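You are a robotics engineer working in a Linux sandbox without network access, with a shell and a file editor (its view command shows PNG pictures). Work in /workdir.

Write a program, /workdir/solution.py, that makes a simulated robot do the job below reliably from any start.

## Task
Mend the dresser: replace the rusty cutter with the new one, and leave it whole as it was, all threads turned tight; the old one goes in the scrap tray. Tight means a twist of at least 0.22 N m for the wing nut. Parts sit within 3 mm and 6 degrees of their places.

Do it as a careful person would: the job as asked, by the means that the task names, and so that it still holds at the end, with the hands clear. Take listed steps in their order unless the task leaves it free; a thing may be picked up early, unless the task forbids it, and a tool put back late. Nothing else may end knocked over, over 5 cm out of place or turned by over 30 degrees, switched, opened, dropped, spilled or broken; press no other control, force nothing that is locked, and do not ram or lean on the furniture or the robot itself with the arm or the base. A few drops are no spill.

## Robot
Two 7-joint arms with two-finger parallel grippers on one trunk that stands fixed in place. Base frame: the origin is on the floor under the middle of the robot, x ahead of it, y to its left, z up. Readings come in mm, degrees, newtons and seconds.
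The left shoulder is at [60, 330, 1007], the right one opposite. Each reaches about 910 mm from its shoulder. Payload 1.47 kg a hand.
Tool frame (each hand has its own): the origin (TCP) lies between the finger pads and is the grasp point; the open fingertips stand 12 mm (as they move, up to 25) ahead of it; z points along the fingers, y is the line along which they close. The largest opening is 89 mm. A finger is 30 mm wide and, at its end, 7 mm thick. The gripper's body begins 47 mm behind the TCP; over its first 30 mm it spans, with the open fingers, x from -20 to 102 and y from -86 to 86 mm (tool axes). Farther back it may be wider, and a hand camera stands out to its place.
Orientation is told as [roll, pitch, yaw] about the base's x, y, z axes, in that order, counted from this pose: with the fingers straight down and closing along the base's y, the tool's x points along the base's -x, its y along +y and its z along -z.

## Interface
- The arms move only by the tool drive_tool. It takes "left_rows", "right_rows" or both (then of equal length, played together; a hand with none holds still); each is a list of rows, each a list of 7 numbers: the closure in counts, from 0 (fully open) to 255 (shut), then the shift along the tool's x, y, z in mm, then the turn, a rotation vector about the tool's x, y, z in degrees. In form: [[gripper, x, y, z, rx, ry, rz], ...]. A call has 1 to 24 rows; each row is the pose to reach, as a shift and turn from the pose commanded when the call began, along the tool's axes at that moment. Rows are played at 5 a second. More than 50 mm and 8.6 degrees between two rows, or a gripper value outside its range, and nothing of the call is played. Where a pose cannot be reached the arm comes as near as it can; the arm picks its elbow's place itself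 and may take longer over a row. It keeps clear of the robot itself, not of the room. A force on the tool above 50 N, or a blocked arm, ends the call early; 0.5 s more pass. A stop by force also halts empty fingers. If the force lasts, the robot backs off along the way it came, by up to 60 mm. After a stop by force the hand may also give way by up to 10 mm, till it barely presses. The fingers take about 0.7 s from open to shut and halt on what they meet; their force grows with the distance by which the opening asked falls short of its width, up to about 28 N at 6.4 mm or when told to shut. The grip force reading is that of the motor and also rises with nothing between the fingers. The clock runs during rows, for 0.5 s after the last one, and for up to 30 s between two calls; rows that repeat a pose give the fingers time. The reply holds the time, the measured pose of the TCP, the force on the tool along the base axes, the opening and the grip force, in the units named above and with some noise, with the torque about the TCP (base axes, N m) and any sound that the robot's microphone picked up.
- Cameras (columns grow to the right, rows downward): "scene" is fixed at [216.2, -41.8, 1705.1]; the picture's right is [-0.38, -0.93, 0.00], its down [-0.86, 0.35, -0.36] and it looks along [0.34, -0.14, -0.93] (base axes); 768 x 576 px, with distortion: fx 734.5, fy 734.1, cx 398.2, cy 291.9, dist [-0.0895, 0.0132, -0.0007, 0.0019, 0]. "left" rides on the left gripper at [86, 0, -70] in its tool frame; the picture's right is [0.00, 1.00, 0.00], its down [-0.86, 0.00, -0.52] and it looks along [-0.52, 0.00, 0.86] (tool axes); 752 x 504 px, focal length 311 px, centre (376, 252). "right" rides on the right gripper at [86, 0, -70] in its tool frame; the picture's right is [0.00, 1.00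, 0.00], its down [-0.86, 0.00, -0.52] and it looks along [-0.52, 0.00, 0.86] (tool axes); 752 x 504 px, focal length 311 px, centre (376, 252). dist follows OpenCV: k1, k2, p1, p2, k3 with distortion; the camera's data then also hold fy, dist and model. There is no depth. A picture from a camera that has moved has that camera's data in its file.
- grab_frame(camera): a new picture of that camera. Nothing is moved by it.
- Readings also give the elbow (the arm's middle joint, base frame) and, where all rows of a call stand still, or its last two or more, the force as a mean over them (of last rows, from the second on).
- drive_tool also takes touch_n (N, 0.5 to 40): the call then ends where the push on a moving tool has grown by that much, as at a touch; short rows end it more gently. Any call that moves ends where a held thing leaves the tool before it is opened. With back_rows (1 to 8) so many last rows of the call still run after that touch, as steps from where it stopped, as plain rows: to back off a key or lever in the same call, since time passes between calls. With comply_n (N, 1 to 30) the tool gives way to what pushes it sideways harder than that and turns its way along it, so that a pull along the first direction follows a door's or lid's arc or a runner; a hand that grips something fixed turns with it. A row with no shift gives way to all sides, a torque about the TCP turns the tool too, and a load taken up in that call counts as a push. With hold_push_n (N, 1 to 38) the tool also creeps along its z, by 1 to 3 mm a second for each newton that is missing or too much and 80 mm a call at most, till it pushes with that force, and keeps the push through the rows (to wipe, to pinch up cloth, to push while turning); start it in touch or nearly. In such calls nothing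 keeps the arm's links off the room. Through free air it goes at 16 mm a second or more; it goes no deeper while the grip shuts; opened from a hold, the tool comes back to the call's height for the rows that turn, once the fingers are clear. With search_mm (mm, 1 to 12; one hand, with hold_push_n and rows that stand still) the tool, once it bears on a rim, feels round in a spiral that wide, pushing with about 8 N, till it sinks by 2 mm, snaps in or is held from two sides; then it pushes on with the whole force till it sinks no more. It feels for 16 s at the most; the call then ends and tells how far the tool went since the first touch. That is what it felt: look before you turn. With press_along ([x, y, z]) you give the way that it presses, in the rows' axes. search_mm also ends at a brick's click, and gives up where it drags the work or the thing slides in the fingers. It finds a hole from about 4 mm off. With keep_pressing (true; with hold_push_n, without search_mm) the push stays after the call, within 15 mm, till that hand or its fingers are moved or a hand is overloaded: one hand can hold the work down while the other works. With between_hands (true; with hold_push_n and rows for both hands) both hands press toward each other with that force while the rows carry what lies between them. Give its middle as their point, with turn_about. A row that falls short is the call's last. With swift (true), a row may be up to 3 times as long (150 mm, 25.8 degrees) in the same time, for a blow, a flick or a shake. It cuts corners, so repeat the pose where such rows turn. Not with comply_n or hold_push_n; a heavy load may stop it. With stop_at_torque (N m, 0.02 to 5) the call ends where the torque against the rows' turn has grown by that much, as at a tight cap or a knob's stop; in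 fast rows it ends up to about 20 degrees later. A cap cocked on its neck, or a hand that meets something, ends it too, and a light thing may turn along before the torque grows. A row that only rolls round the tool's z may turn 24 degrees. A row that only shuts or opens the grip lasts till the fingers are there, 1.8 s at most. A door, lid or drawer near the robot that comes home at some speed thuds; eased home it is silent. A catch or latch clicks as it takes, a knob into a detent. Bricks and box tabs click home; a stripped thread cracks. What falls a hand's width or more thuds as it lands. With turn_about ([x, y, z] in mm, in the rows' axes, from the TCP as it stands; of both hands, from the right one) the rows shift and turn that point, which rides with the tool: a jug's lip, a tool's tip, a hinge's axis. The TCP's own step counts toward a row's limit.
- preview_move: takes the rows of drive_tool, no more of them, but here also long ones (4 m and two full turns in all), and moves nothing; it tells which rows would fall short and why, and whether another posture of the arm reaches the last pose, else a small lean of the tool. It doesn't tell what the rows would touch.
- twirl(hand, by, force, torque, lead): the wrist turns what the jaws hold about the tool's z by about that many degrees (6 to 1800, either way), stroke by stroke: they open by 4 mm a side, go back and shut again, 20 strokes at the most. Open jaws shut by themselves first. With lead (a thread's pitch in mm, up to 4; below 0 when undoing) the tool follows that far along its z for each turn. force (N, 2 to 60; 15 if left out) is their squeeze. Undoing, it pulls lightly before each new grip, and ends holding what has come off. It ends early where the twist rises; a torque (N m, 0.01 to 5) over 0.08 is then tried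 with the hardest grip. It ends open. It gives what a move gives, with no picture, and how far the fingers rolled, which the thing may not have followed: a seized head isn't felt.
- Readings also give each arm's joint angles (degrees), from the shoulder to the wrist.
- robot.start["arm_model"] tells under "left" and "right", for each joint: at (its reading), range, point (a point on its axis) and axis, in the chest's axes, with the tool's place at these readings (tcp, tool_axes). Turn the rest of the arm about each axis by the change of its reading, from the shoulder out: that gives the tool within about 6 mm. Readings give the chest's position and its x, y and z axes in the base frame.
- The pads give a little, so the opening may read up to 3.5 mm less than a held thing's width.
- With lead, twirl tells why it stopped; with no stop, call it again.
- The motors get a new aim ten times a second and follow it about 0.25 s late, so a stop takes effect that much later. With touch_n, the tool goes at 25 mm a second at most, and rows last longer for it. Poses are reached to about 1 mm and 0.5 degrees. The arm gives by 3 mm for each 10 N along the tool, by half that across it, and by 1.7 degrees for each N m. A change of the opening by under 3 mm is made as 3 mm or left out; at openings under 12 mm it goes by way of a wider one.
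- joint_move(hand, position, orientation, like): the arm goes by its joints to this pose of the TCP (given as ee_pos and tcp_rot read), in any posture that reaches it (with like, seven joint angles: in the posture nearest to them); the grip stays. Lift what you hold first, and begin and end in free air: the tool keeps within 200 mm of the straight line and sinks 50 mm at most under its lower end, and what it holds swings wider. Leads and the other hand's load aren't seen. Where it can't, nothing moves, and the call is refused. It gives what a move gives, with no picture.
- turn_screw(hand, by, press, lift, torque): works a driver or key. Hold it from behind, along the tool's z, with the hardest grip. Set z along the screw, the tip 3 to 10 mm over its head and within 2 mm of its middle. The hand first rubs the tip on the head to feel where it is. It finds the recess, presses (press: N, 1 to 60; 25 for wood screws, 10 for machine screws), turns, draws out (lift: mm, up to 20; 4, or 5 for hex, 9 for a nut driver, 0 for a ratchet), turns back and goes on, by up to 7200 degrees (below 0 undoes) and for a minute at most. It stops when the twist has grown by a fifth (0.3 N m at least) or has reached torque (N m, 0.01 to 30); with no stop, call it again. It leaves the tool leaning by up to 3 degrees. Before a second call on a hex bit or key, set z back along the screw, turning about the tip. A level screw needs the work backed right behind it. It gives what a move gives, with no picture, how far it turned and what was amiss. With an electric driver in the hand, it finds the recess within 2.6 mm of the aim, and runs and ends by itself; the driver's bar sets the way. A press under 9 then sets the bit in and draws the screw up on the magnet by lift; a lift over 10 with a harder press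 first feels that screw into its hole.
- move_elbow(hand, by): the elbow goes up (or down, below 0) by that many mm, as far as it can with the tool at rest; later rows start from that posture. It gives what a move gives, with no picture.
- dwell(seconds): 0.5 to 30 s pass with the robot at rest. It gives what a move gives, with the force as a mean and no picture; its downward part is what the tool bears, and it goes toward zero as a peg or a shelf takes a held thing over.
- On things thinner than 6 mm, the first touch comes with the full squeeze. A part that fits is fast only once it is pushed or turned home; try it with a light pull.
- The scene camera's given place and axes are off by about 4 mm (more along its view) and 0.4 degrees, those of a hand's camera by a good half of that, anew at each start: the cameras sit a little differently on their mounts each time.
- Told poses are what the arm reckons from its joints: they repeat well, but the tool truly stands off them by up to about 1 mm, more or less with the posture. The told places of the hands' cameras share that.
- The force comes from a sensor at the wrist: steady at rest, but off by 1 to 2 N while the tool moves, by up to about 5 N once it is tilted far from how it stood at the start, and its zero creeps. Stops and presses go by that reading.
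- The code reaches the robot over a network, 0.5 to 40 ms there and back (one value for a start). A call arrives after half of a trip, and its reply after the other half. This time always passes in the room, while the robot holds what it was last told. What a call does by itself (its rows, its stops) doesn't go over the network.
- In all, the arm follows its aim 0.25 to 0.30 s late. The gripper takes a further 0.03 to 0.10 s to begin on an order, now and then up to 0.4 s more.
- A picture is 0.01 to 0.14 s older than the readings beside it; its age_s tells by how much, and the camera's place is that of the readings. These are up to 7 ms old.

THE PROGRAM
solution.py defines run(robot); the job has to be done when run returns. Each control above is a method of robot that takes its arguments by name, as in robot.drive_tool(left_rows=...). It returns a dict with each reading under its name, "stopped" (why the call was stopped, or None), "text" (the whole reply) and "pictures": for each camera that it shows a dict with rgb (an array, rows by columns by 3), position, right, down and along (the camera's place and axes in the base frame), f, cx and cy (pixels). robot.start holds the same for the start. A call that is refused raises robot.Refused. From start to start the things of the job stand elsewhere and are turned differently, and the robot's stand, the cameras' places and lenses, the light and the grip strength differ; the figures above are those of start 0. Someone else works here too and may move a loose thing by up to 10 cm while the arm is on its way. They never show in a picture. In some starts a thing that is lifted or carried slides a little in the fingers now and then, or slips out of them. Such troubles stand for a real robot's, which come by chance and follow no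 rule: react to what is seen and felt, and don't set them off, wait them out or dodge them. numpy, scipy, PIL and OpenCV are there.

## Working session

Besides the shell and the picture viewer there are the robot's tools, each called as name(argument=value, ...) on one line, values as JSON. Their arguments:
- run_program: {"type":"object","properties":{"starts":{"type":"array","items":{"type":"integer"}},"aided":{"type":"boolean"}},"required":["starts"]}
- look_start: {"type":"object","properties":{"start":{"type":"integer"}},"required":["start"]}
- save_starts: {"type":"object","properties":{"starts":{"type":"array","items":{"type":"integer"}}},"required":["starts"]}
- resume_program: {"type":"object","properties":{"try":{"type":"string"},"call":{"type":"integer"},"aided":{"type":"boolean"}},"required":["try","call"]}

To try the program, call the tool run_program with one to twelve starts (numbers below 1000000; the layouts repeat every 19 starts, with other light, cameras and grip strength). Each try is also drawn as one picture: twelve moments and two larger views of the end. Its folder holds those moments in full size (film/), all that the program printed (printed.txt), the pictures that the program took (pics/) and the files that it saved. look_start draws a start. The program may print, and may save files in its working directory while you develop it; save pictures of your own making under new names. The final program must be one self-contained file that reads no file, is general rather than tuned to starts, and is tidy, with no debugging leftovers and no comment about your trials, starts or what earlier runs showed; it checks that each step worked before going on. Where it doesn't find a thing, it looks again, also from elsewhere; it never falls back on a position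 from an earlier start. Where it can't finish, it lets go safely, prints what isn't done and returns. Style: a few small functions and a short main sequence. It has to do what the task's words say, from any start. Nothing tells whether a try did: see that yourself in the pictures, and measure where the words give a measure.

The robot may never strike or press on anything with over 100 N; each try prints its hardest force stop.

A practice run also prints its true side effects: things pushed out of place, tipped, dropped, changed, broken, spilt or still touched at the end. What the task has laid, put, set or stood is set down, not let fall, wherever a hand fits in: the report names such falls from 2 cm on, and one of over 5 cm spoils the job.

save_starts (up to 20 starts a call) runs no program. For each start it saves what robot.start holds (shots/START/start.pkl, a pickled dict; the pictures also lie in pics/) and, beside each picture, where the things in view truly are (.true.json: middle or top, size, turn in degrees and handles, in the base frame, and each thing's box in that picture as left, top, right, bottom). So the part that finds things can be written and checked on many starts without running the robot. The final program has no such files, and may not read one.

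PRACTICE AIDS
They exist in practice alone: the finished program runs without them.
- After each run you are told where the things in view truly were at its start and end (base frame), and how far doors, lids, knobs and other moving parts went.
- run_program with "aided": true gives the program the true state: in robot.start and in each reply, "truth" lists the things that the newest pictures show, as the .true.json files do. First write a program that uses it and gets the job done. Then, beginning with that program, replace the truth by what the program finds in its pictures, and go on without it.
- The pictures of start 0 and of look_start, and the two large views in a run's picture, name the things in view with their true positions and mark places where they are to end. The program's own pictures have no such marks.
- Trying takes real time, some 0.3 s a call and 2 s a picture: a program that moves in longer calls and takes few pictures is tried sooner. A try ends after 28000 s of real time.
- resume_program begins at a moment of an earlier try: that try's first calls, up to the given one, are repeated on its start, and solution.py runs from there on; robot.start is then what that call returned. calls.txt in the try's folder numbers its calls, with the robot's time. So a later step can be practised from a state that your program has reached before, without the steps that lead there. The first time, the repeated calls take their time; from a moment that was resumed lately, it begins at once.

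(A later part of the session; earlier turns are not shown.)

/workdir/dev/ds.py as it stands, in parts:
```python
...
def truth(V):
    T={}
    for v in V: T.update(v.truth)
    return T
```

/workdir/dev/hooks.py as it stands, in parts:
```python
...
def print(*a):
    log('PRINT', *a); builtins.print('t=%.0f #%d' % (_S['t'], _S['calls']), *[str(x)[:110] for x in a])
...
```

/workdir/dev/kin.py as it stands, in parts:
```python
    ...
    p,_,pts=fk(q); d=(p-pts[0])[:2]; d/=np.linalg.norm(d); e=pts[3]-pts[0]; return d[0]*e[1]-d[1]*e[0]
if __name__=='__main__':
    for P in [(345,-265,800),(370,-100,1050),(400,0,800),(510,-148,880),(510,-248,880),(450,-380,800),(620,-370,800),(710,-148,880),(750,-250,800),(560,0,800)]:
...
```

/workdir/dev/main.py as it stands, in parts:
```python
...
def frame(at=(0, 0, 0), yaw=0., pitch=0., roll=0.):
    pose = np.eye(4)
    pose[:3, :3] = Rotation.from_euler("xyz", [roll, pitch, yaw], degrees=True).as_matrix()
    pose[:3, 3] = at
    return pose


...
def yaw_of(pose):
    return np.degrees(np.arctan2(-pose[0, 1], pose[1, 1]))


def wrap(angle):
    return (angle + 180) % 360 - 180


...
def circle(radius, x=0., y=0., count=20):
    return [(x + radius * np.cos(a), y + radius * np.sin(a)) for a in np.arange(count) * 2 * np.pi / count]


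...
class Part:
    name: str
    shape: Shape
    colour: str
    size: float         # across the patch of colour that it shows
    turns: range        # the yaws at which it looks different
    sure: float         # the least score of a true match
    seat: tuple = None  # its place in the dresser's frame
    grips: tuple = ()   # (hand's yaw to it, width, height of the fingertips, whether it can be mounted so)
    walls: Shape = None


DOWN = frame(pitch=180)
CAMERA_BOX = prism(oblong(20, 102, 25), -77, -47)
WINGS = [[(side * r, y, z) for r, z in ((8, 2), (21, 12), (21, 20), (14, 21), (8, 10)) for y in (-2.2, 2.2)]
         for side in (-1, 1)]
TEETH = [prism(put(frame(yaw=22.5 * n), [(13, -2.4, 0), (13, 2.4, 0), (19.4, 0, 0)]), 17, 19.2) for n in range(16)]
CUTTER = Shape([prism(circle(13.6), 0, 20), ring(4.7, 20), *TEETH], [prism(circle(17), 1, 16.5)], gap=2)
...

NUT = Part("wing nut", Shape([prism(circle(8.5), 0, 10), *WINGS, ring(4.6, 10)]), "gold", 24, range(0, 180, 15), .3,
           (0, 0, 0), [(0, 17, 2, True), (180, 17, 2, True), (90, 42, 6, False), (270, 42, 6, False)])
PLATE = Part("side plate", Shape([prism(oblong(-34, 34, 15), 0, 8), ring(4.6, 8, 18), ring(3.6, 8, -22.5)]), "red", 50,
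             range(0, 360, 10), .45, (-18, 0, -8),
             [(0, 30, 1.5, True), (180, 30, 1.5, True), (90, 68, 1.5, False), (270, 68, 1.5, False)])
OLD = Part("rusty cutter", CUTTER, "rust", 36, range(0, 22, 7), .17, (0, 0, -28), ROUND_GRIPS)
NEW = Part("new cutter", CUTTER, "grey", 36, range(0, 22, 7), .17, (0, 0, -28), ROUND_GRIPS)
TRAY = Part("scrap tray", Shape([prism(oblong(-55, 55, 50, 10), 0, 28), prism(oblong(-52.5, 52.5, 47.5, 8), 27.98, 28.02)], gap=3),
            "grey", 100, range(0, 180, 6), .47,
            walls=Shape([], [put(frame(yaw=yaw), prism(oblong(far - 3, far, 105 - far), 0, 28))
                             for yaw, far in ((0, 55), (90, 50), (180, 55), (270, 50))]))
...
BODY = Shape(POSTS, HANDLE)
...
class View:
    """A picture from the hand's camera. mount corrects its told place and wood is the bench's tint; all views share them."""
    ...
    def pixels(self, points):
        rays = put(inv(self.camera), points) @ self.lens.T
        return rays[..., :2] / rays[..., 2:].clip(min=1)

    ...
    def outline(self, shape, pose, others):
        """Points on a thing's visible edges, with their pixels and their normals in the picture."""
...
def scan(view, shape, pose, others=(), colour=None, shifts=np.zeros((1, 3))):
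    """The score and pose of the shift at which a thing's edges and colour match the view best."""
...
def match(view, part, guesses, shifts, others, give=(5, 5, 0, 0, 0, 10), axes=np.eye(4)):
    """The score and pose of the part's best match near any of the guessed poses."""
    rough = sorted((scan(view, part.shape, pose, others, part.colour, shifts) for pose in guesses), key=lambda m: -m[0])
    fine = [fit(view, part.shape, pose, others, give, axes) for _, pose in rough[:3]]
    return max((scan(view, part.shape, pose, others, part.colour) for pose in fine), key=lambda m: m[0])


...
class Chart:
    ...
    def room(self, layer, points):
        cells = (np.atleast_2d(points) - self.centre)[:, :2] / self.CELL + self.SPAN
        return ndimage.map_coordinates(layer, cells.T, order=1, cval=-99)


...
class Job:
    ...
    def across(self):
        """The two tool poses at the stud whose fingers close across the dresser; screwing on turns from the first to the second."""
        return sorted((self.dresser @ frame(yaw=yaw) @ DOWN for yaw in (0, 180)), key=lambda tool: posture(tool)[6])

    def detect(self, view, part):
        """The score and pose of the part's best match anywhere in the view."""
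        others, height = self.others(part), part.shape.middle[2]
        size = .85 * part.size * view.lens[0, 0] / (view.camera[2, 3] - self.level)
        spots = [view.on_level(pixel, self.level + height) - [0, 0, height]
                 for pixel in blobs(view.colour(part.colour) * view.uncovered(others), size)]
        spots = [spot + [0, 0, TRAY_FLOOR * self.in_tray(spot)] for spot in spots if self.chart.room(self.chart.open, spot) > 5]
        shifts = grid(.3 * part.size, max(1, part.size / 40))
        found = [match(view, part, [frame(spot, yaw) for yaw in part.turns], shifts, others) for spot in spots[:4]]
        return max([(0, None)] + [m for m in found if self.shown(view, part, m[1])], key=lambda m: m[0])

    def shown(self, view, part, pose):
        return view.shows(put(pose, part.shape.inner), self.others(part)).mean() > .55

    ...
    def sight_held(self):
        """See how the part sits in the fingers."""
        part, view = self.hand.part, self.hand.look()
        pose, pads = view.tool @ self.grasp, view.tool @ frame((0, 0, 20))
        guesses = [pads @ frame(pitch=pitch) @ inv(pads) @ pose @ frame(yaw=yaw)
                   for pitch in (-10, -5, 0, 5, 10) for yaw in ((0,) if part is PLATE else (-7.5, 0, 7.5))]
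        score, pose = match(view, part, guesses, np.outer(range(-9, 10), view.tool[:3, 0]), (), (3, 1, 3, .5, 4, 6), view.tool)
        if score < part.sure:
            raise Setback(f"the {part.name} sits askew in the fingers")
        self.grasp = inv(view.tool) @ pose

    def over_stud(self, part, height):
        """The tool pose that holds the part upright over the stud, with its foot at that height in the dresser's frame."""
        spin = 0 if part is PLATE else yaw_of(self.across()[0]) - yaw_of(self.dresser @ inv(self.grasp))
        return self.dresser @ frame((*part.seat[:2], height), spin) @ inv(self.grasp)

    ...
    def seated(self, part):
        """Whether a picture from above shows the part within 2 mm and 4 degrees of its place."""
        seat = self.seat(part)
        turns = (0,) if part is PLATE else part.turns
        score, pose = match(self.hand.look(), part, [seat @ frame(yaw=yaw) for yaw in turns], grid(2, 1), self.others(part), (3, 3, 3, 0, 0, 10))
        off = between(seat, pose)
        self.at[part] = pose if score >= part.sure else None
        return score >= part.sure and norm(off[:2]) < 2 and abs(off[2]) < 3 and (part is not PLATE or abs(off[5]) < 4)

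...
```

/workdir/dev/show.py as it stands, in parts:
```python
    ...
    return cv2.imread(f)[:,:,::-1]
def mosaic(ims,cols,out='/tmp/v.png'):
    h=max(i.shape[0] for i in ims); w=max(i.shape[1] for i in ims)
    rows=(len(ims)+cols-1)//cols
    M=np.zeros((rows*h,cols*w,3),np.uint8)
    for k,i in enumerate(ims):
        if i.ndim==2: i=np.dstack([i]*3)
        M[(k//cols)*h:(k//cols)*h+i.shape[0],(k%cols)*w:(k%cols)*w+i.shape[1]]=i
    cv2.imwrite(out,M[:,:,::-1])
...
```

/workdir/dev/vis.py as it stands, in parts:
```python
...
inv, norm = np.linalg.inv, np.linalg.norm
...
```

```bash
cd /workdir/runs/014_start5; cut -c1-210 log.txt | grep -v "^ *[0-9.]* #[0-9]* *\. " | head -150
```

```text
   0.0 #0  > survey .
   5.3 #4   PIC 1 [440.3, -230.0, 1090.1] [0.2, -0.1, 20.1] new [490.0, -354.0, 770.0]/25.0/0 side[560.0, -180.0, 828.0]/-90.0/0 wing[560.0, -198.0, 842.0]/-90.0/0 rust[560.0, -198.0, 814.0]/-90.0/0 scra[444.0,
   7.8 #6   PIC 2 [520.5, -299.6, 1089.9] [0.2, -0.2, 89.9] new [490.0, -354.0, 770.0]/25.0/0 side[560.0, -180.0, 828.0]/-90.0/0 wing[560.0, -198.0, 842.0]/-90.0/0 rust[560.0, -198.0, 814.0]/-90.0/0 scra[444.0,
  11.6 #8   PIC 3 [520.0, -59.5, 1090.4] [0.1, 0.1, -89.9] new [490.0, -354.0, 770.0]/25.0/0 side[560.0, -180.0, 828.0]/-90.0/0 wing[560.0, -198.0, 842.0]/-90.0/0 rust[560.0, -198.0, 814.0]/-90.0/0 scra[444.0, 
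  11.6 #8   < guess_dresser = (1.11, <[ 558.  -201.5  829.4] y-90.0 t0.0>)
  11.6 #8   < calibrate = (<[ 558.  -198.5  833.1] y-89.9 t0.0>, (., ., .))
  11.6 #8   > feel_bench .
  11.6 #8    < free_spot . = [437.9 -58.7 761.1]
  30.6 #14   < feel_bench = 759.80
  32.2 #16   PIC 4 [558.0, -198.7, 889.6] [-0.1, 0.1, -89.8] new [490.0, -354.0, 770.0]/25.0/0 side[560.0, -180.0, 828.0]/-90.0/0 wing[560.0, -198.0, 842.0]/-90.0/0 rust[560.0, -198.0, 814.0]/-90.0/0 scra[444.0
  36.7 #18   PIC 5 [558.4, -198.4, 889.3] [0.0, 0.1, 90.1] new [490.0, -354.0, 770.0]/25.0/0 side[560.0, -180.0, 828.0]/-90.0/0 wing[560.0, -198.0, 842.0]/-90.0/0 rust[560.0, -198.0, 814.0]/-90.0/0 scra[444.0, 
  36.7 #18   < calibrate = (<[ 558.5 -198.7  831.8] y-90.0 t0.0>, (., ., ., ., .))
  36.7 #18    < match . scrap tray = (0.77, <[ 444.7 -191.4  759.8] y99.8 t0.0>)
  36.7 #18    < match . scrap tray = (0.31, <[300.7 -69.5 759.8] y11.4 t0.0>)
  36.7 #18    < match . scrap tray = (0.45, <[295.4  99.3 759.8] y-4.8 t0.0>)
  36.7 #18    < match . scrap tray = (0.49, <[573.8 109.2 759.8] y176.3 t0.0>)
  36.7 #18   < detect . . scrap tray = (0.77, <[ 444.7 -191.4  759.8] y99.8 t0.0>)
  36.7 #18    < match . new cutter = (0.16, <[ 487.7 -353.8  759.8] y12.5 t0.0>)
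  36.7 #18    < match . new cutter = (0.07, <[424.2  78.1 759.8] y6.6 t0.0>)
  36.7 #18    < match . new cutter = (0.01, <[719.3  85.6 759.8] y4.1 t0.0>)
  36.7 #18    < match . new cutter = (0.01, <[ 649.1 -387.8  759.8] y27.4 t0.0>)
  36.7 #18   < detect . . new cutter = (0.16, <[ 487.7 -353.8  759.8] y12.5 t0.0>)
  36.7 #18    < match . new cutter = (0.37, <[ 487.7 -354.2  759.8] y13.0 t0.0>)
  36.7 #18    < match . new cutter = (0.05, <[ 323.7 -186.2  759.8] y4.2 t0.0>)
  36.7 #18    < match . new cutter = (0.05, <[ 427.1 -208.4  763.8] y0.1 t0.0>)
  36.7 #18    < match . new cutter = (0.06, <[329.7  10.2 759.8] y3.6 t0.0>)
  36.7 #18   < detect . . new cutter = (0.37, <[ 487.7 -354.2  759.8] y13.0 t0.0>)
  36.7 #18  > unscrew .
 114.5 #57   < comes_free . = False
 124.6 #63   < comes_free . = False
 134.8 #69   < comes_free . = False
 144.8 #75   < comes_free . = False
 155.3 #81   < comes_free . = True
 157.3 #82  < free_spot . = [448.6 -58.6 759.8]
 157.3 #82  > set_down . [448.6 -58.6 759.8]
 169.3 #88   PIC 6 [448.9, -57.2, 894.8] [-0.1, 0.0, -75.3] new [490.0, -354.0, 770.0]/25.0/0 side[560.0, -180.0, 828.0]/-90.0/0 wing[449.0, -58.0, 770.0]/89.0/0 rust[560.0, -198.0, 814.0]/-90.0/0 scra[444.0, -
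 169.3 #88   < match . new cutter = (0.20, <[ 488.5 -355.9  759.8] y14.3 t0.0>)
 169.3 #88   < match . wing nut = (0.63, <[448.7 -59.5 759.8] y-89.8 t0.4>)
 169.3 #88  > take . side plate
 169.3 #88   < choose_grip . side plate <[ 558.5 -180.7  823.8] y-90.0 t0.0> = (<[ 558.5 -180.7  850.1] y-90.0 t0.0>, 46, 30, True)
 169.3 #88   < choose_grip . side plate <[ 558.5 -180.7  823.8] y-90.0 t0.0> = (<[ 558.5 -180.7  850.1] y-90.0 t0.0>, 46, 30, True)
 178.5 #93  < take = True
 178.5 #93  < free_spot . = [398.5 -88.6 759.8]
 178.5 #93  > set_down . [398.5 -88.6 759.8]
 190.6 #99   PIC 7 [399.0, -88.1, 895.0] [0.2, 0.0, -75.1] new [490.0, -354.0, 770.0]/25.0/0 side[399.0, -88.0, 764.0]/-75.0/0 wing[449.0, -58.0, 770.0]/89.0/0 rust[560.0, -198.0, 814.0]/-90.0/0 scra[444.0, -19
 190.6 #99   < match . scrap tray = (0.81, <[ 443.1 -192.2  759.8] y100.1 t0.0>)
 190.6 #99   < match . new cutter = (0.22, <[ 487.6 -355.   759.8] y11.1 t0.0>)
 190.6 #99   < match . wing nut = (0.65, <[448.6 -58.9 759.8] y-90.9 t0.4>)
 190.6 #99   < match . side plate = (0.87, <[397.9 -88.7 759.8] y-75.2 t0.2>)
 190.6 #99  > scrap .
 190.6 #99   > take . rusty cutter
 190.6 #99    < choose_grip . rusty cutter <[ 558.5 -198.7  803.8] y-90.0 t0.0> = (<[ 558.5 -198.7  831.5] y-90.0 t0.0>, 54, 38, True)
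 190.6 #99    < choose_grip . rusty cutter <[ 558.5 -198.7  803.8] y-90.0 t0.0> = (<[ 558.5 -198.7  831.5] y-90.0 t0.0>, 54, 38, True)
 202.1 #104   < take = True
 203.6 #106   PIC 8 [442.8, -192.7, 894.8] [0.0, 0.2, -90.0] new [490.0, -354.0, 770.0]/25.0/0 side[399.0, -88.0, 764.0]/-75.0/0 wing[449.0, -58.0, 770.0]/89.0/0 rust[443.0, -192.0, 877.0]/-90.0/0 scra[444.0, -
 203.6 #106   < match . scrap tray = (0.79, <[ 442.7 -192.6  759.8] y99.9 t0.0>)
 203.6 #106   > set_down . [ 442.7 -192.6  763.8]
 216.3 #112    PIC 9 [442.0, -193.3, 894.9] [0.1, 0.1, -165.0] new [490.0, -354.0, 770.0]/25.0/0 side[399.0, -88.0, 764.0]/-75.0/0 wing[449.0, -58.0, 770.0]/89.0/0 rust[443.0, -193.0, 774.0]/-165.0/0 scra[444.0
 216.3 #112    < match . scrap tray = (0.74, <[ 442.7 -192.8  759.8] y100.1 t0.0>)
 216.3 #112    < match . new cutter = (0.51, <[ 488.5 -355.3  759.8] y13.3 t0.0>)
 216.3 #112    < match . wing nut = (0.71, <[448.1 -58.2 759.8] y-89.8 t0.4>)
 216.3 #112    < match . side plate = (0.89, <[397.7 -88.8 759.8] y-75.1 t0.2>)
 216.3 #112    < match . rusty cutter = (0.22, <[ 442.3 -194.   763.8] y-155.0 t0.3>)
 216.3 #112  > mount . new cutter
 216.3 #112   > take . new cutter
 216.3 #112    < choose_grip . new cutter <[ 488.5 -355.3  759.8] y13.3 t0.0> = (<[ 488.5 -355.3  787.5] y180.0 t0.0>, 54, 38, True)
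 219.6 #113    < choose_grip . new cutter <[ 488.5 -355.3  759.8] y13.3 t0.0> = (<[ 488.5 -355.3  787.5] y180.0 t0.0>, 54, 38, True)
 219.6 #114    PIC 10 [488.8, -355.8, 894.9] [-0.1, 0.1, -179.9] new [490.0, -354.0, 770.0]/25.0/0 side[399.0, -88.0, 764.0]/-75.0/0 wing[449.0, -58.0, 770.0]/89.0/0 rust[443.0, -193.0, 774.0]/-165.0/0 scra[444
 219.6 #114    < match . scrap tray = (0.82, <[ 442.8 -192.7  759.8] y100.2 t0.0>)
 219.6 #114    < match . new cutter = (0.49, <[ 488.3 -354.5  759.8] y13.1 t0.0>)
 219.6 #114    < match . side plate = (0.50, <[397.3 -87.2 759.8] y-74.9 t0.2>)
 219.6 #114    < match . rusty cutter = (0.26, <[ 441.9 -193.1  763.8] y-151.1 t0.3>)
 219.6 #114    < choose_grip . new cutter <[ 488.3 -354.5  759.8] y13.1 t0.0> = (<[ 488.3 -354.5  787.5] y180.0 t0.0>, 54, 38, True)
 228.2 #118    PIC 11 [488.4, -354.4, 787.2] [0.0, 0.1, -179.9] new [490.0, -354.0, 770.0]/25.0/0 side[399.0, -88.0, 764.0]/-75.0/0 wing[449.0, -58.0, 770.0]/89.0/0 rust[443.0, -193.0, 774.0]/-165.0/0 scra[444.
 228.2 #118    < match . new cutter = (0.40, <[ 488.4 -354.3  759.8] y13.2 t0.0>)
 233.8 #120   < take = True
 233.8 #120   > thread_on . new cutter -28
 236.9 #123    PIC 12 [558.4, -198.4, 882.2] [-0.1, 0.1, -90.3] new [559.0, -197.0, 865.0]/114.0/0 side[399.0, -88.0, 764.0]/-75.0/0 wing[449.0, -58.0, 770.0]/89.0/0 rust[443.0, -193.0, 774.0]/-165.0/0 scra[444
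 236.9 #123    < match . new cutter = (0.51, <[ 557.4 -197.6  855.6] y102.3 t0.2>)
 236.9 #123    grasp [  -0.7   -0.9  -26.6    0.5    0.2 -167.4] mount [ 0.8 -0.   0.7 -0.1  0.1  0.1]
 246.9 #128    PIC 13 [559.1, -199.4, 894.6] [0.0, 0.1, -90.3] new [560.0, -198.0, 814.0]/114.0/0 side[399.0, -88.0, 764.0]/-75.0/0 wing[449.0, -58.0, 770.0]/89.0/0 rust[443.0, -193.0, 774.0]/-165.0/0 scra[444.
 246.9 #128    < match . new cutter = (0.39, <[ 558.7 -197.   807.2] y-77.5 t0.0>)
 246.9 #128   < seated . new cutter = False
 246.9 #128  PRINT Setback: the new cutter does not sit in its place
 246.9 #128  > recover .
 248.1 #129  > mount . new cutter
 248.1 #129   > take . new cutter
 248.1 #129    < choose_grip . new cutter <[ 558.7 -197.   807.2] y-77.5 t0.0> = (<[ 558.7 -197.   834.9] y-90.0 t0.0>, 54, 38, True)
 248.1 #129    < choose_grip . new cutter <[ 558.7 -197.   807.2] y-77.5 t0.0> = (<[ 558.7 -197.   834.9] y-90.0 t0.0>, 54, 38, True)
 257.5 #134   < take = True
 257.5 #134   > thread_on . new cutter -28
 259.2 #137    PIC 14 [558.7, -199.5, 882.6] [0.0, 0.0, -90.1] new [559.0, -200.0, 862.0]/112.0/0 side[399.0, -88.0, 764.0]/-75.0/0 wing[449.0, -58.0, 770.0]/89.0/0 rust[443.0, -193.0, 774.0]/-165.0/0 scra[444.
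 259.2 #137    < match . new cutter = (0.50, <[ 557.9 -199.8  852.8] y-79.5 t0.1>)
 259.2 #137    grasp [  0.3  -0.8 -29.8  -0.    0.1  10.6] mount [ 0.8 -0.   0.7 -0.1  0.1  0.1]
 269.7 #143    PIC 15 [559.1, -198.1, 894.8] [0.1, 0.1, -90.1] new [560.0, -198.0, 814.0]/112.0/0 side[399.0, -88.0, 764.0]/-75.0/0 wing[449.0, -58.0, 770.0]/89.0/0 rust[443.0, -193.0, 774.0]/-165.0/0 scra[444.
 269.7 #143    < match . new cutter = (0.37, <[ 558.7 -197.3  806.9] y-79.4 t0.0>)
 269.7 #143   < seated . new cutter = False
 269.7 #143  PRINT Setback: the new cutter does not sit in its place
 269.7 #143  > recover .
 271.0 #144  > mount . new cutter
 271.0 #144   > take . new cutter
 271.0 #144    < choose_grip . new cutter <[ 558.7 -197.3  806.9] y-79.4 t0.0> = (<[ 558.7 -197.3  834.6] y-90.0 t0.0>, 54, 38, True)
 271.0 #144    < choose_grip . new cutter <[ 558.7 -197.3  806.9] y-79.4 t0.0> = (<[ 558.7 -197.3  834.6] y-90.0 t0.0>, 54, 38, True)
 281.3 #149   < take = True
 281.3 #149   > thread_on . new cutter -28
 283.1 #152    PIC 16 [558.9, -199.0, 882.4] [0.1, 0.1, -90.2] new [559.0, -200.0, 862.0]/109.0/0 side[399.0, -88.0, 764.0]/-75.0/0 wing[449.0, -58.0, 770.0]/89.0/0 rust[443.0, -193.0, 774.0]/-165.0/0 scra[444.
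 283.1 #152    < match . new cutter = (0.48, <[ 558.5 -199.3  852.4] y-81.8 t0.2>)
 283.1 #152    grasp [  0.4  -0.4 -30.   -0.1   0.1   8.4] mount [ 0.8 -0.   0.7 -0.1  0.1  0.1]
 293.8 #158    PIC 17 [558.1, -198.5, 894.8] [0.2, 0.1, -90.2] new [560.0, -198.0, 814.0]/109.0/0 side[399.0, -88.0, 764.0]/-75.0/0 wing[449.0, -58.0, 770.0]/89.0/0 rust[443.0, -193.0, 774.0]/-165.0/0 scra[444.
 293.8 #158    < match . new cutter = (0.33, <[ 558.5 -197.3  806.8] y-81.9 t0.0>)
 293.8 #158   < seated . new cutter = False
 293.8 #158  PRINT Setback: the new cutter does not sit in its place
 293.8 #158  > recover .
 295.0 #159  > mount . new cutter
 295.0 #159   > take . new cutter
 295.0 #159    < choose_grip . new cutter <[ 558.5 -197.3  806.8] y-81.9 t0.0> = (<[ 558.5 -197.3  834.5] y-90.0 t0.0>, 54, 38, True)
 295.0 #159    < choose_grip . new cutter <[ 558.5 -197.3  806.8] y-81.9 t0.0> = (<[ 558.5 -197.3  834.5] y-90.0 t0.0>, 54, 38, True)
 304.8 #164   < take = True
 304.8 #164   > thread_on . new cutter -28
 306.6 #167    PIC 18 [559.4, -199.3, 882.2] [0.2, 0.1, -90.2] new [560.0, -200.0, 862.0]/107.0/0 side[399.0, -88.0, 764.0]/-75.0/0 wing[449.0, -58.0, 770.0]/89.0/0 rust[443.0, -193.0, 774.0]/-165.0/0 scra[444.
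 306.6 #167    < match . new cutter = (0.49, <[ 558.7 -198.8  852.6] y-84.5 t0.4>)
 306.6 #167    grasp [ -0.4  -0.9 -29.6  -0.1   0.3   5.7] mount [ 0.8 -0.   0.7 -0.1  0.1  0.1]
 317.3 #173    PIC 19 [559.3, -199.1, 895.2] [0.4, -0.4, -90.2] new [560.0, -198.0, 814.0]/106.0/0 side[399.0, -88.0, 764.0]/-75.0/0 wing[449.0, -58.0, 770.0]/89.0/0 rust[443.0, -193.0, 774.0]/-165.0/0 scra[444
 317.3 #173    < match . new cutter = (0.43, <[ 558.9 -197.6  806.2] y-85.7 t0.0>)
 317.3 #173   < seated . new cutter = True
 317.3 #173  > mount . side plate
 317.3 #173   > take . side plate
 317.3 #173    < choose_grip . side plate <[397.3 -87.2 759.8] y-74.9 t0.2> = (<[397.3 -87.2 786.1] y-74.9 t0.0>, 46, 30, True)
 319.6 #174    < choose_grip . side plate <[397.3 -87.2 759.8] y-74.9 t0.2> = (<[397.3 -87.2 786.1] y-74.9 t0.0>, 46, 30, True)
 319.6 #175    PIC 20 [397.3, -86.8, 895.0] [0.0, -0.1, -74.8] new [560.0, -198.0, 814.0]/106.0/0 side[399.0, -88.0, 764.0]/-75.0/0 wing[449.0, -58.0, 770.0]/89.0/0 rust[443.0, -193.0, 774.0]/-165.0/0 scra[444.
 319.6 #175    < match . scrap tray = (0.77, <[ 443.1 -192.5  759.8] y100.0 t0.0>)
 319.6 #175    < match . wing nut = (0.66, <[448.7 -59.  759.8] y-90.9 t0.4>)
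 319.6 #175    < match . side plate = (0.86, <[397.9 -89.1 759.8] y-75.1 t0.2>)
 319.6 #175    < match . rusty cutter = (0.26, <[ 441.9 -194.   763.8] y-154.7 t0.3>)
 319.6 #175    < choose_grip . side plate <[397.9 -89.1 759.8] y-75.1 t0.2> = (<[397.9 -89.1 786.1] y-75.1 t0.0>, 46, 30, True)
 327.8 #179    PIC 21 [397.8, -89.6, 785.4] [-0.2, 0.0, -75.1] new [560.0, -198.0, 814.0]/106.0/0 side[399.0, -88.0, 764.0]/-75.0/0 wing[449.0, -58.0, 770.0]/89.0/0 rust[443.0, -193.0, 774.0]/-165.0/0 scra[444.
 327.8 #179    < match . side plate = (0.89, <[398.1 -89.8 759.8] y-75.1 t0.2>)
 333.8 #181   < take = True
 333.8 #181   > thread_on . side plate -8
 336.5 #184    PIC 22 [558.3, -180.0, 880.9] [-0.4, 0.3, -89.9] new [560.0, -198.0, 814.0]/106.0/0 side[558.0, -179.0, 859.0]/-90.0/0 wing[449.0, -58.0, 770.0]/89.0/0 rust[443.0, -193.0, 774.0]/-165.0/0 scra[44
 336.5 #184    < match . side plate = (0.78, <[ 557.5 -180.1  855. ] y-90.0 t0.9>)
 336.5 #184    grasp [  0.2  -0.6 -25.9   0.3   0.6  -0.1] mount [ 0.8 -0.   0.7 -0.1  0.1  0.1]
 344.4 #189    PIC 23 [558.9, -180.4, 895.2] [-0.2, -0.3, -89.9] new [560.0, -198.0, 814.0]/106.0/0 side[560.0, -180.0, 828.0]/-90.0/0 wing[449.0, -58.0, 770.0]/89.0/0 rust[443.0, -193.0, 774.0]/-165.0/0 scra[4
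 344.4 #189    < match . side plate = (0.85, <[ 558.9 -181.7  822.9] y-89.9 t0.0>)
 344.4 #189   < seated . side plate = True
 344.4 #189  > screw_on .
 344.4 #189   > take . wing nut
 344.4 #189    < choose_grip . wing nut <[448.7 -59.  759.8] y-90.9 t0.4> = (<[448.7 -59.  786.9] y-90.9 t0.0>, 33, 17, True)
 346.1 #190    < choose_grip . wing nut <[448.7 -59.  759.8] y-90.9 t0.4> = (<[448.7 -59.  786.9] y-90.9 t0.0>, 33, 17, True)
 346.1 #191    PIC 24 [448.3, -59.1, 894.9] [0.1, 0.0, -91.0] new [560.0, -198.0, 814.0]/106.0/0 side[560.0, -180.0, 828.0]/-90.0/0 wing[449.0, -58.0, 770.0]/89.0/0 rust[443.0, -193.0, 774.0]/-165.0/0 scra[444.
```

View /workdir/runs/014_start5/film.png

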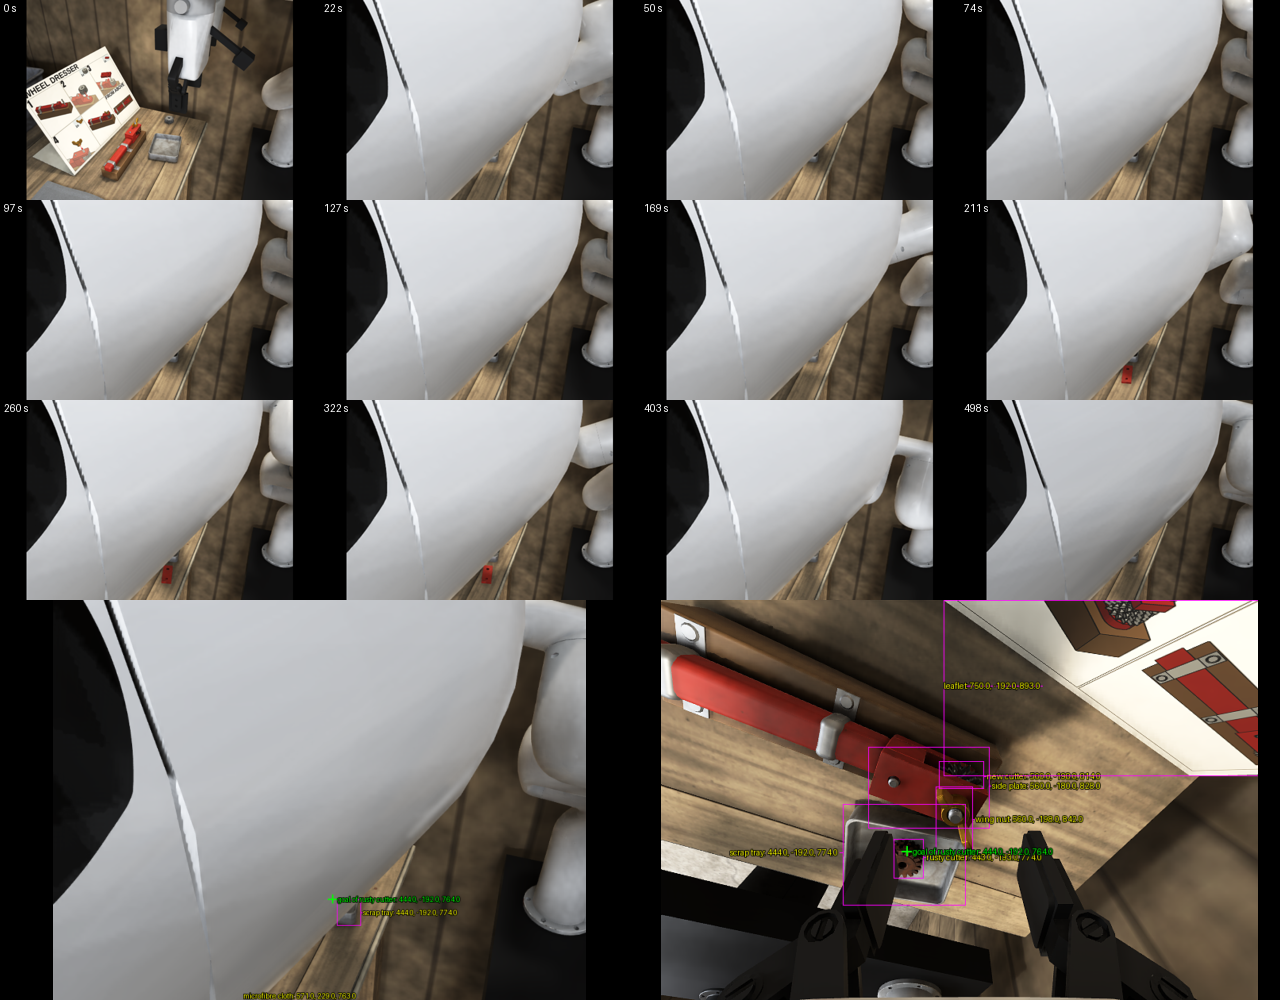

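```bash
cd /workdir/runs/014_start5; cut -c1-190 log.txt | sed -n '/> thread_on . wing/,$p' | awk 'NR<22 || NR>52'; cut -c1-190 log.txt | sed -n '/> unscrew/,/< free_spot/p' | awk 'NR<12 || NR>60'
```

```text
 359.7 #197   > thread_on . wing nut 7.50
 361.1 #198    . joint  [558.1, -199.0, 895.0] [0.0, 0.5, -89.9] F [0.3, 0.3, -0.2] M 0.01 o 16.6 el -148 
 362.1 #199    . drive  [558.2, -198.9, 882.2] [0.0, 0.5, -89.9] F [0.5, 0.4, 0.2] M 0.0 o 16.6 el -146 
 362.1 #200    PIC 26 [558.2, -198.9, 882.2] [0.0, 0.5, -89.9] new [560.0, -198.0, 814.0]/106.0/0 side[560.0, -180.0, 828.0]/-90.0/0 wing[558.0, -197.0, 866.0]/90.0/1 rust[443.0, -193.0, 774
 362.1 #200    < match . wing nut = (0.31, <[ 558.3 -199.4  854.6] y-97.0 t1.7>)
 362.1 #200    grasp [  0.7   0.1 -27.6  -0.7   1.   -7.1] mount [ 0.8 -0.   0.7 -0.1  0.1  0.1]
 363.3 #201    . drive  [558.1, -197.4, 878.5] [0.6, -1.1, -90.0] F [0.1, 0.4, 0.0] M 0.0 o 16.6 el -140 
 364.8 #202    . drive {'touch_n': 6} [558.4, -196.9, 873.9] [0.6, -1.1, -90.0] F [0.2, 0.1, 0.7] M 0.01 o 16.6 el -140 stopped in row 5 (right hand): the force on the tool changed by as muc
 372.1 #203    . drive {'hold_push_n': 8, 'search_mm': 4} [559.9, -199.1, 866.3] [0.0, -1.2, -90.0] F [1.2, -0.3, 0.6] M -0.01 o 16.6 el -140 stopped in row 4 (right hand): it sank and bears
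 375.6 #204   . drive {'stop_at_torque': 0.15} [560.0, -196.2, 865.6] [0.0, 1.0, 90.0] F [0.2, 4.1, 0.3] M 0.04 o 16.6 el -71 
 377.0 #205   . drive  [559.9, -199.5, 865.5] [0.0, 1.1, 90.0] F [0.5, 0.4, 0.2] M 0.0 o 54.1 el -72 
 379.4 #206   . drive  [560.1, -199.1, 864.9] [0.2, -1.1, -89.9] F [0.3, 0.2, 0.4] M -0.01 o 54.1 el -138 
 380.7 #207   . drive  [559.7, -199.0, 865.5] [0.1, -1.1, -90.2] F [-1.1, 0.3, 0.5] M 0.03 o 16.6 el -139 
 384.3 #208   . drive {'stop_at_torque': 0.15} [560.0, -196.6, 865.0] [0.2, 1.0, 90.0] F [-2.0, 3.4, 0.4] M 0.02 o 16.6 el -71 
 386.1 #209   . drive  [560.0, -196.5, 865.0] [0.2, 1.0, 89.9] F [0.5, 0.3, 0.4] M -0.01 o 54.1 el -70 
 388.5 #210   . drive  [560.2, -199.1, 865.1] [0.1, -0.9, -89.7] F [0.6, 0.1, 0.2] M 0.0 o 54.1 el -139 
 389.8 #211   . drive  [559.8, -198.8, 865.0] [0.0, -0.9, -90.1] F [-0.7, 0.2, 0.4] M 0.02 o 16.6 el -138 
 393.5 #212   . drive {'stop_at_torque': 0.15} [560.0, -196.5, 864.0] [0.0, 1.0, 89.8] F [-0.4, 4.5, 0.0] M -0.04 o 16.6 el -69 
 395.3 #213   . drive  [560.0, -196.5, 864.0] [0.0, 1.0, 89.8] F [0.4, 0.5, -0.1] M 0.0 o 54.1 el -69 
 397.6 #214   . drive  [559.5, -198.4, 863.6] [-0.1, -1.1, -89.7] F [0.2, 0.5, 0.0] M 0.01 o 54.1 el -136 
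 399.0 #215   . drive  [559.7, -199.1, 863.9] [-0.1, -1.0, -89.8] F [-0.3, 1.4, 0.5] M 0.0 o 16.6 el -136 
 470.3 #247   . drive  [559.9, -199.5, 859.3] [0.0, -1.3, -89.8] F [-2.4, 0.5, 1.1] M -0.01 o 16.3 el -125 
 473.9 #248   . drive {'stop_at_torque': 0.15} [559.8, -195.8, 858.5] [-0.1, 0.7, 90.2] F [0.1, 4.3, 0.0] M 0.03 o 16.3 el -67 
 475.4 #249   . drive  [560.1, -199.1, 858.9] [-0.3, 1.2, 90.2] F [0.3, 0.4, 0.0] M 0.0 o 53.8 el -67 
 477.8 #250   . drive  [560.5, -199.4, 858.5] [0.2, -1.2, -89.9] F [0.4, 0.2, -0.1] M 0.01 o 53.8 el -127 
 479.2 #251   . drive  [559.8, -199.2, 858.4] [0.1, -1.2, -89.9] F [-2.3, 0.3, 0.5] M 0.01 o 16.3 el -127 
 480.6 #252   . drive {'stop_at_torque': 0.15} [559.4, -198.7, 858.4] [0.5, -0.9, -123.1] F [0.4, 0.7, 0.1] M -0.12 o 16.3 el -109 stopped in row 4 (right hand): the torque grew by the amoun
 482.3 #253   . drive  [559.3, -198.7, 858.4] [0.5, -1.0, -126.6] F [-0.1, 0.5, -0.3] M 0.1 o 16.3 el -107 
 484.1 #254   . drive  [559.4, -198.6, 858.4] [0.4, -1.0, -130.5] F [0.2, 0.5, 0.0] M 0.12 o 16.6 el -107 
 485.9 #255   . drive  [559.3, -198.6, 858.4] [0.5, -0.7, -134.4] F [0.6, 0.4, -0.1] M 0.15 o 16.6 el -106 
 487.6 #256   . drive  [559.4, -198.5, 858.3] [0.5, -0.8, -138.4] F [1.1, 0.3, 0.0] M 0.23 o 16.6 el -104 
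 489.4 #257   . drive  [559.5, -198.4, 858.3] [0.5, -0.9, -142.4] F [0.3, -0.2, 0.1] M 0.22 o 16.6 el -103 
 491.2 #258   . drive  [559.5, -198.4, 858.3] [0.4, -0.9, -146.2] F [-1.0, 2.5, 0.2] M 0.27 o 17.3 el -101 
 492.9 #259   . drive  [559.6, -198.4, 858.3] [0.3, -0.9, -150.0] F [-1.8, 2.5, 0.7] M 0.31 o 17.3 el -101 
 494.7 #260   . drive  [559.6, -198.3, 858.4] [0.5, -0.8, -153.9] F [-2.2, 3.2, 0.9] M 0.38 o 17.3 el -99 
 496.9 #261   . drive  [559.7, -198.6, 858.4] [0.2, -0.8, -153.4] F [0.1, 0.0, -0.1] M 0.01 o 60.5 el -100 
 498.3 #262   . drive  [559.3, -199.1, 894.5] [0.8, -0.4, -154.7] F [0.4, 0.1, -0.1] M -0.01 o 60.5 el -105 
 498.3 #263    PIC 27 [559.3, -199.1, 894.5] [0.8, -0.4, -154.7] new [560.0, -198.0, 814.0]/106.0/0 side[560.0, -180.0, 828.0]/-90.0/0 wing[560.0, -198.0, 842.0]/49.0/0 rust[443.0, -193.0, 7
 498.3 #263    < match . wing nut = (0.65, <[ 558.5 -199.   832.4] y48.7 t0.0>)
 498.3 #263   < seated . wing nut = True
 498.3 #263  PRINT The dresser is mended.
 498.3 #263  cpu 26.970488843000002
  36.7 #18  > unscrew .
  42.9 #19   . joint  [558.3, -197.9, 894.7] [0.0, 0.0, 90.2] F [-0.1, 0.3, 0.3] M 0.0 o 89.0 el -138 
  44.3 #20   . drive  [558.4, -198.0, 894.7] [0.0, 0.0, 90.2] F [-0.2, 0.3, 0.3] M 0.0 o 54.1 el -138 
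  46.5 #21   . drive {'touch_n': 6} [558.6, -199.1, 859.7] [0.0, 0.1, 90.2] F [0.1, 0.2, 0.3] M 0.01 o 54.1 el -131 
  47.8 #22   . drive  [559.6, -199.0, 860.0] [-0.1, 0.1, 90.2] F [3.1, 0.3, 0.3] M 0.0 o 16.6 el -131 
  50.2 #23   . drive  [559.5, -197.4, 860.6] [0.2, 0.0, -90.1] F [4.8, 2.6, 0.1] M -0.02 o 16.6 el -228 
  52.0 #24   . drive  [559.5, -197.4, 860.6] [0.2, 0.0, -90.1] F [0.1, 0.1, -0.1] M 0.01 o 54.1 el -229 
  54.4 #25   . drive  [558.7, -198.9, 860.8] [-0.2, 0.2, 89.6] F [0.3, 0.0, 0.1] M 0.0 o 54.1 el -129 
  55.7 #26   . drive  [559.7, -198.9, 860.0] [-0.3, 0.2, 89.7] F [2.7, 0.0, 0.4] M 0.0 o 16.6 el -127 
  58.1 #27   . drive  [559.5, -197.3, 860.5] [0.2, 0.0, -90.0] F [5.2, 3.0, 0.2] M -0.03 o 16.6 el -228 
  59.9 #28   . drive  [559.5, -197.3, 860.6] [0.2, 0.0, -90.0] F [0.3, 0.3, 0.1] M 0.0 o 54.1 el -228 
 144.8 #75    . drive  [559.7, -197.7, 867.2] [0.3, 0.2, -89.6] F [5.3, 2.8, 0.1] M -0.01 o 16.3 el -225 
 144.8 #75   < comes_free . = False
 147.0 #76   . drive  [559.7, -197.6, 867.2] [0.3, 0.2, -89.4] F [0.3, 0.5, 0.2] M -0.01 o 53.8 el -224 
 149.5 #77   . drive  [558.2, -198.1, 867.1] [-0.2, -0.1, 89.8] F [0.1, 0.6, 0.1] M -0.01 o 53.8 el -122 
 150.8 #78   . drive  [559.6, -198.9, 866.7] [-0.5, 0.0, 89.7] F [4.0, -0.2, 0.3] M 0.0 o 16.3 el -122 
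 153.2 #79   . drive  [559.5, -197.8, 867.5] [0.1, 0.4, -90.1] F [1.7, 2.0, 0.4] M 0.0 o 16.3 el -224 
 154.6 #80    . drive  [559.1, -197.9, 869.6] [0.1, 0.4, -90.1] F [2.5, 2.7, -1.3] M -0.01 o 16.3 el -225 
 155.3 #81    . drive  [559.3, -197.8, 868.2] [0.1, 0.4, -90.1] F [2.4, 3.2, 0.5] M 0.0 o 16.3 el -224 
 155.3 #81   < comes_free . = True
 157.3 #82   . drive  [558.1, -199.2, 894.2] [0.0, 0.3, -90.2] F [0.4, 0.4, -0.1] M 0.0 o 16.3 el -232 
 157.3 #82  < free_spot . = [448.6 -58.6 759.8]
```

```bash
cd /workdir/dev; cat > dv.py <<'E'
import pickle, sys, numpy as np, cv2
sys.path.insert(0,'/workdir/dev')
import main as M
from main import *
np.set_printoptions(suppress=True, linewidth=200, precision=2)
P={p.name:p for p in (NUT,PLATE,OLD,NEW,TRAY)}
def load(run,n):
    d=pickle.load(open(f'/workdir/runs/{run}/v{n:02d}.pkl','rb'))
    d['rgb']=cv2.imdecode(d['png'],1)
    tool=np.eye(4); tool[:3,:3]=d['R']; tool[:3,3]=d['p']
    s=d['state']
    v=View(d,tool,d['opening'],s['mount'],s['wood']); v.d=d; v.s=s
    v.truth={t['name']:t for t in d.get('truth') or []}
    return v
def draw(v,items=(),scale=3,box=None,others=()):
    im=cv2.resize(v.d['rgb'][...,::-1].copy(),None,fx=scale,fy=scale,interpolation=cv2.INTER_CUBIC)
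    for k,(shape,pose) in enumerate(items):
        _,px,_=v.outline(shape,pose,others)
        for p in px: cv2.circle(im,tuple(((p+.5)*scale).astype(int)),1,[(0,255,0),(255,255,0),(255,0,255),(0,255,255),(255,255,255)][k%5],-1)
    if box is not None:
        x0,y0,x1,y1=[int(max(0,b*scale)) for b in box]; im=im[y0:y1,x0:x1]
    return im
def mosaic(ims,cols,path='/tmp/v.png'):
    h=max(i.shape[0] for i in ims); w=max(i.shape[1] for i in ims); rows=-(-len(ims)//cols)
    o=np.zeros((rows*h,cols*w,3),np.uint8)
    for k,i in enumerate(ims): o[k//cols*h:k//cols*h+i.shape[0],k%cols*w:k%cols*w+i.shape[1]]=i
    cv2.imwrite(path,o)
if __name__=='__main__':
    run=sys.argv[1]; sc=float(sys.argv[2]); ims=[]
    for n in sys.argv[3:]:
        v=load(run,int(n)); im=draw(v,scale=sc); cv2.putText(im,n,(5,25),0,.8,(0,255,255),2); ims.append(im)
    mosaic(ims,max(1,int(1510/(752*sc))))
E
python3 - <<'E'
from dv import *
v=load('014_start5',26); s=v.s
pose=v.tool@s['grasp']; print(pose, v.truth['wing nut'])
others=[(BODY,s['dresser'])]
print(scan(v,NUT.shape,pose,(),'gold'), scan(v,NUT.shape,pose))
pads=v.tool@frame((0,0,20))
guesses = [pads @ frame(pitch=pitch) @ inv(pads) @ pose @ frame(yaw=yaw) for pitch in (-10, -5, 0, 5, 10) for yaw in (-7.5, 0, 7.5)]
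sc,p2=match(v,NUT,guesses,np.outer(range(-9, 10), v.tool[:3, 0]), (), (3, 1, 3, .5, 4, 6), v.tool)
c=v.pixels(pose[:3,3]+[0,0,10]); box=(c[0]-70,c[1]-90,c[0]+70,c[1]+90)
mosaic([draw(v,[],4,box),draw(v,[(NUT.shape,pose)],4,box),draw(v,[(NUT.shape,p2)],4,box)],3)
E
```

```text
[[   0.      1.     -0.    558.28]
 [  -1.      0.      0.   -198.86]
 [   0.      0.      1.    854.8 ]
 [   0.      0.      0.      1.  ]] {'name': 'wing nut', 'centre': [558.0, -197.0, 866.0], 'size': [42.0, 17.0, 21.0], 'yaw': 90.0, 'tilt': 1, 'foot_top_z': [855.0, 876.0]}
(np.float64(0.2168631905544351), array([[   0.  ,    1.  ,   -0.  ,  558.28],
       [  -1.  ,    0.  ,    0.  , -198.86],
       [   0.  ,    0.  ,    1.  ,  854.8 ],
       [   0.  ,    0.  ,    0.  ,    1.  ]])) (np.float64(0.33083338084107144), array([[   0.  ,    1.  ,   -0.  ,  558.28],
       [  -1.  ,    0.  ,    0.  , -198.86],
       [   0.  ,    0.  ,    1.  ,  854.8 ],
       [   0.  ,    0.  ,    0.  ,    1.  ]]))
```

View /tmp/v.png

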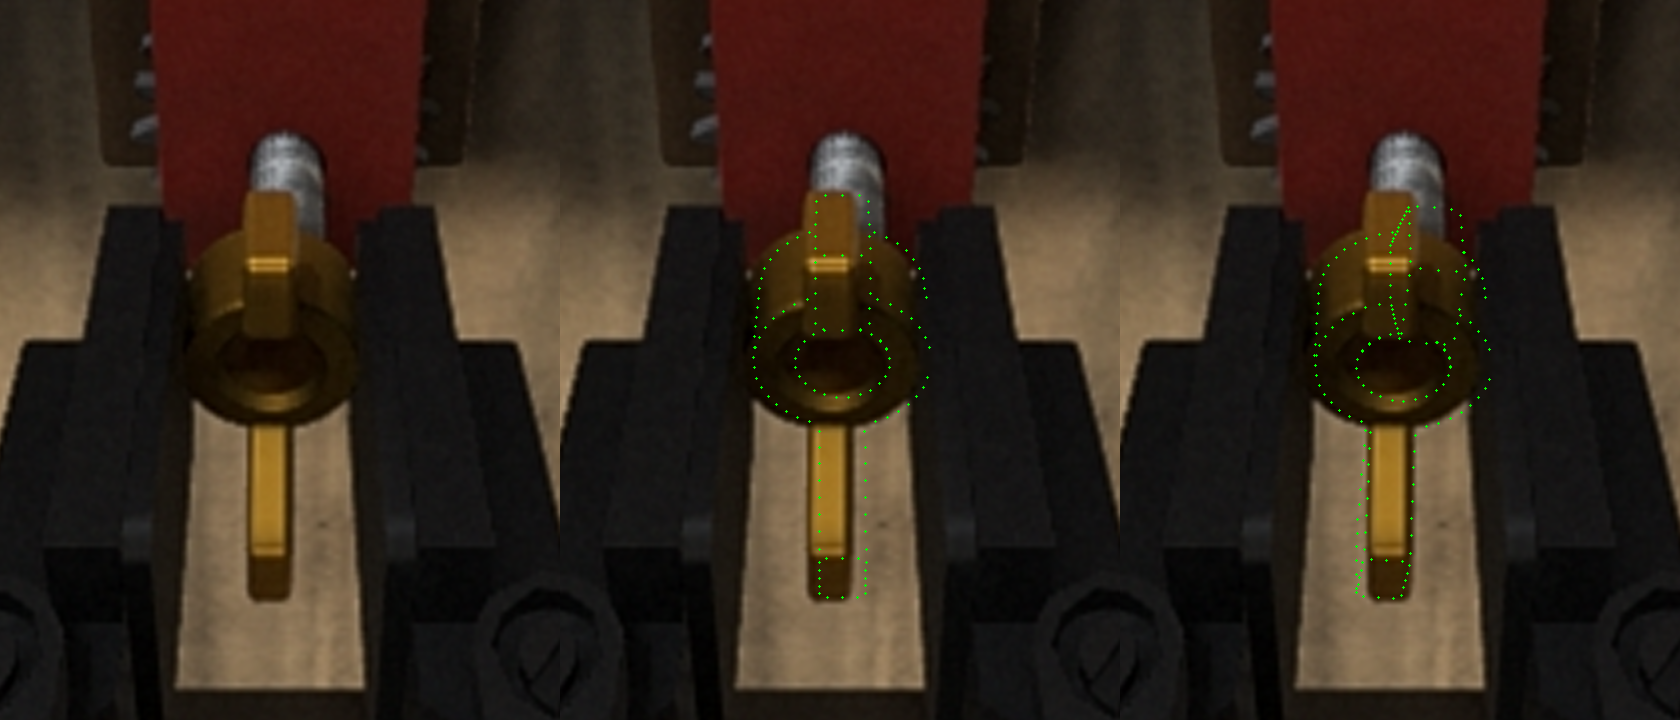

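```bash
cd /workdir/dev; python3 - <<'E'
s=open('main.py').read()
s=s.replace("frame(yaw=22.5 * n)","frame(yaw=22.5 * n + 11.25)")
s=s.replace('''        score, pose = match(view, part, guesses, np.outer(range(-9, 10), view.tool[:3, 0]), (), (3, 1, 3, .5, 4, 6), view.tool)
''','''        shifts = np.array([(x, y / 2, 0) for x in range(-9, 10) for y in range(-4, 5)]) @ view.tool[:3, :3].T
        score, pose = match(view, part, guesses, shifts, (), (3, 1, 3, .5, 4, 6), view.tool)
''')
s=s.replace('''self.others(part), (3, 3, 3, 0, 0, 10))''','''self.others(part))''')
s=s.replace(" and abs(off[2]) < 3 and (part"," and (part")
s=s.replace('''        spin = 0 if part is PLATE else yaw_of(self.across()[0]) - yaw_of(self.dresser @ inv(self.grasp))
''','''        spin = wrap(yaw_of(self.across()[0]) - yaw_of(self.dresser @ inv(self.grasp)))
        spin = round(spin / part.period) * part.period
''')
s=s.replace("    turns: range        # the yaws at which it looks different\n","    period: float       # the turn after which it looks the same\n")
s=s.replace('''    walls: Shape = None

''','''    walls: Shape = None

    @property
    def turns(self):
        return np.arange(0, self.period, 6 if self.size > 60 else 7.5)

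''')
s=s.replace('24, range(0, 180, 15), .3','24, 180, .3').replace('range(0, 360, 10), .45','360, .45').replace('range(0, 22, 7)','22.5').replace('100, range(0, 180, 6), .47','100, 180, .47')
s=s.replace('''        return max([(0, None)] + [m for m in found if self.shown(view, part, m[1])], key=lambda m: m[0])''','''        found = [m for m in found if self.shown(view, part, m[1]) and self.chart.room(self.chart.open, m[1][:3, 3]) > 5]
        return max([(0, None)] + found, key=lambda m: m[0])''')
open('main.py','w').write(s)
E
cat main.py hooks.py > ../solution.py
```

```text
(no output)
```

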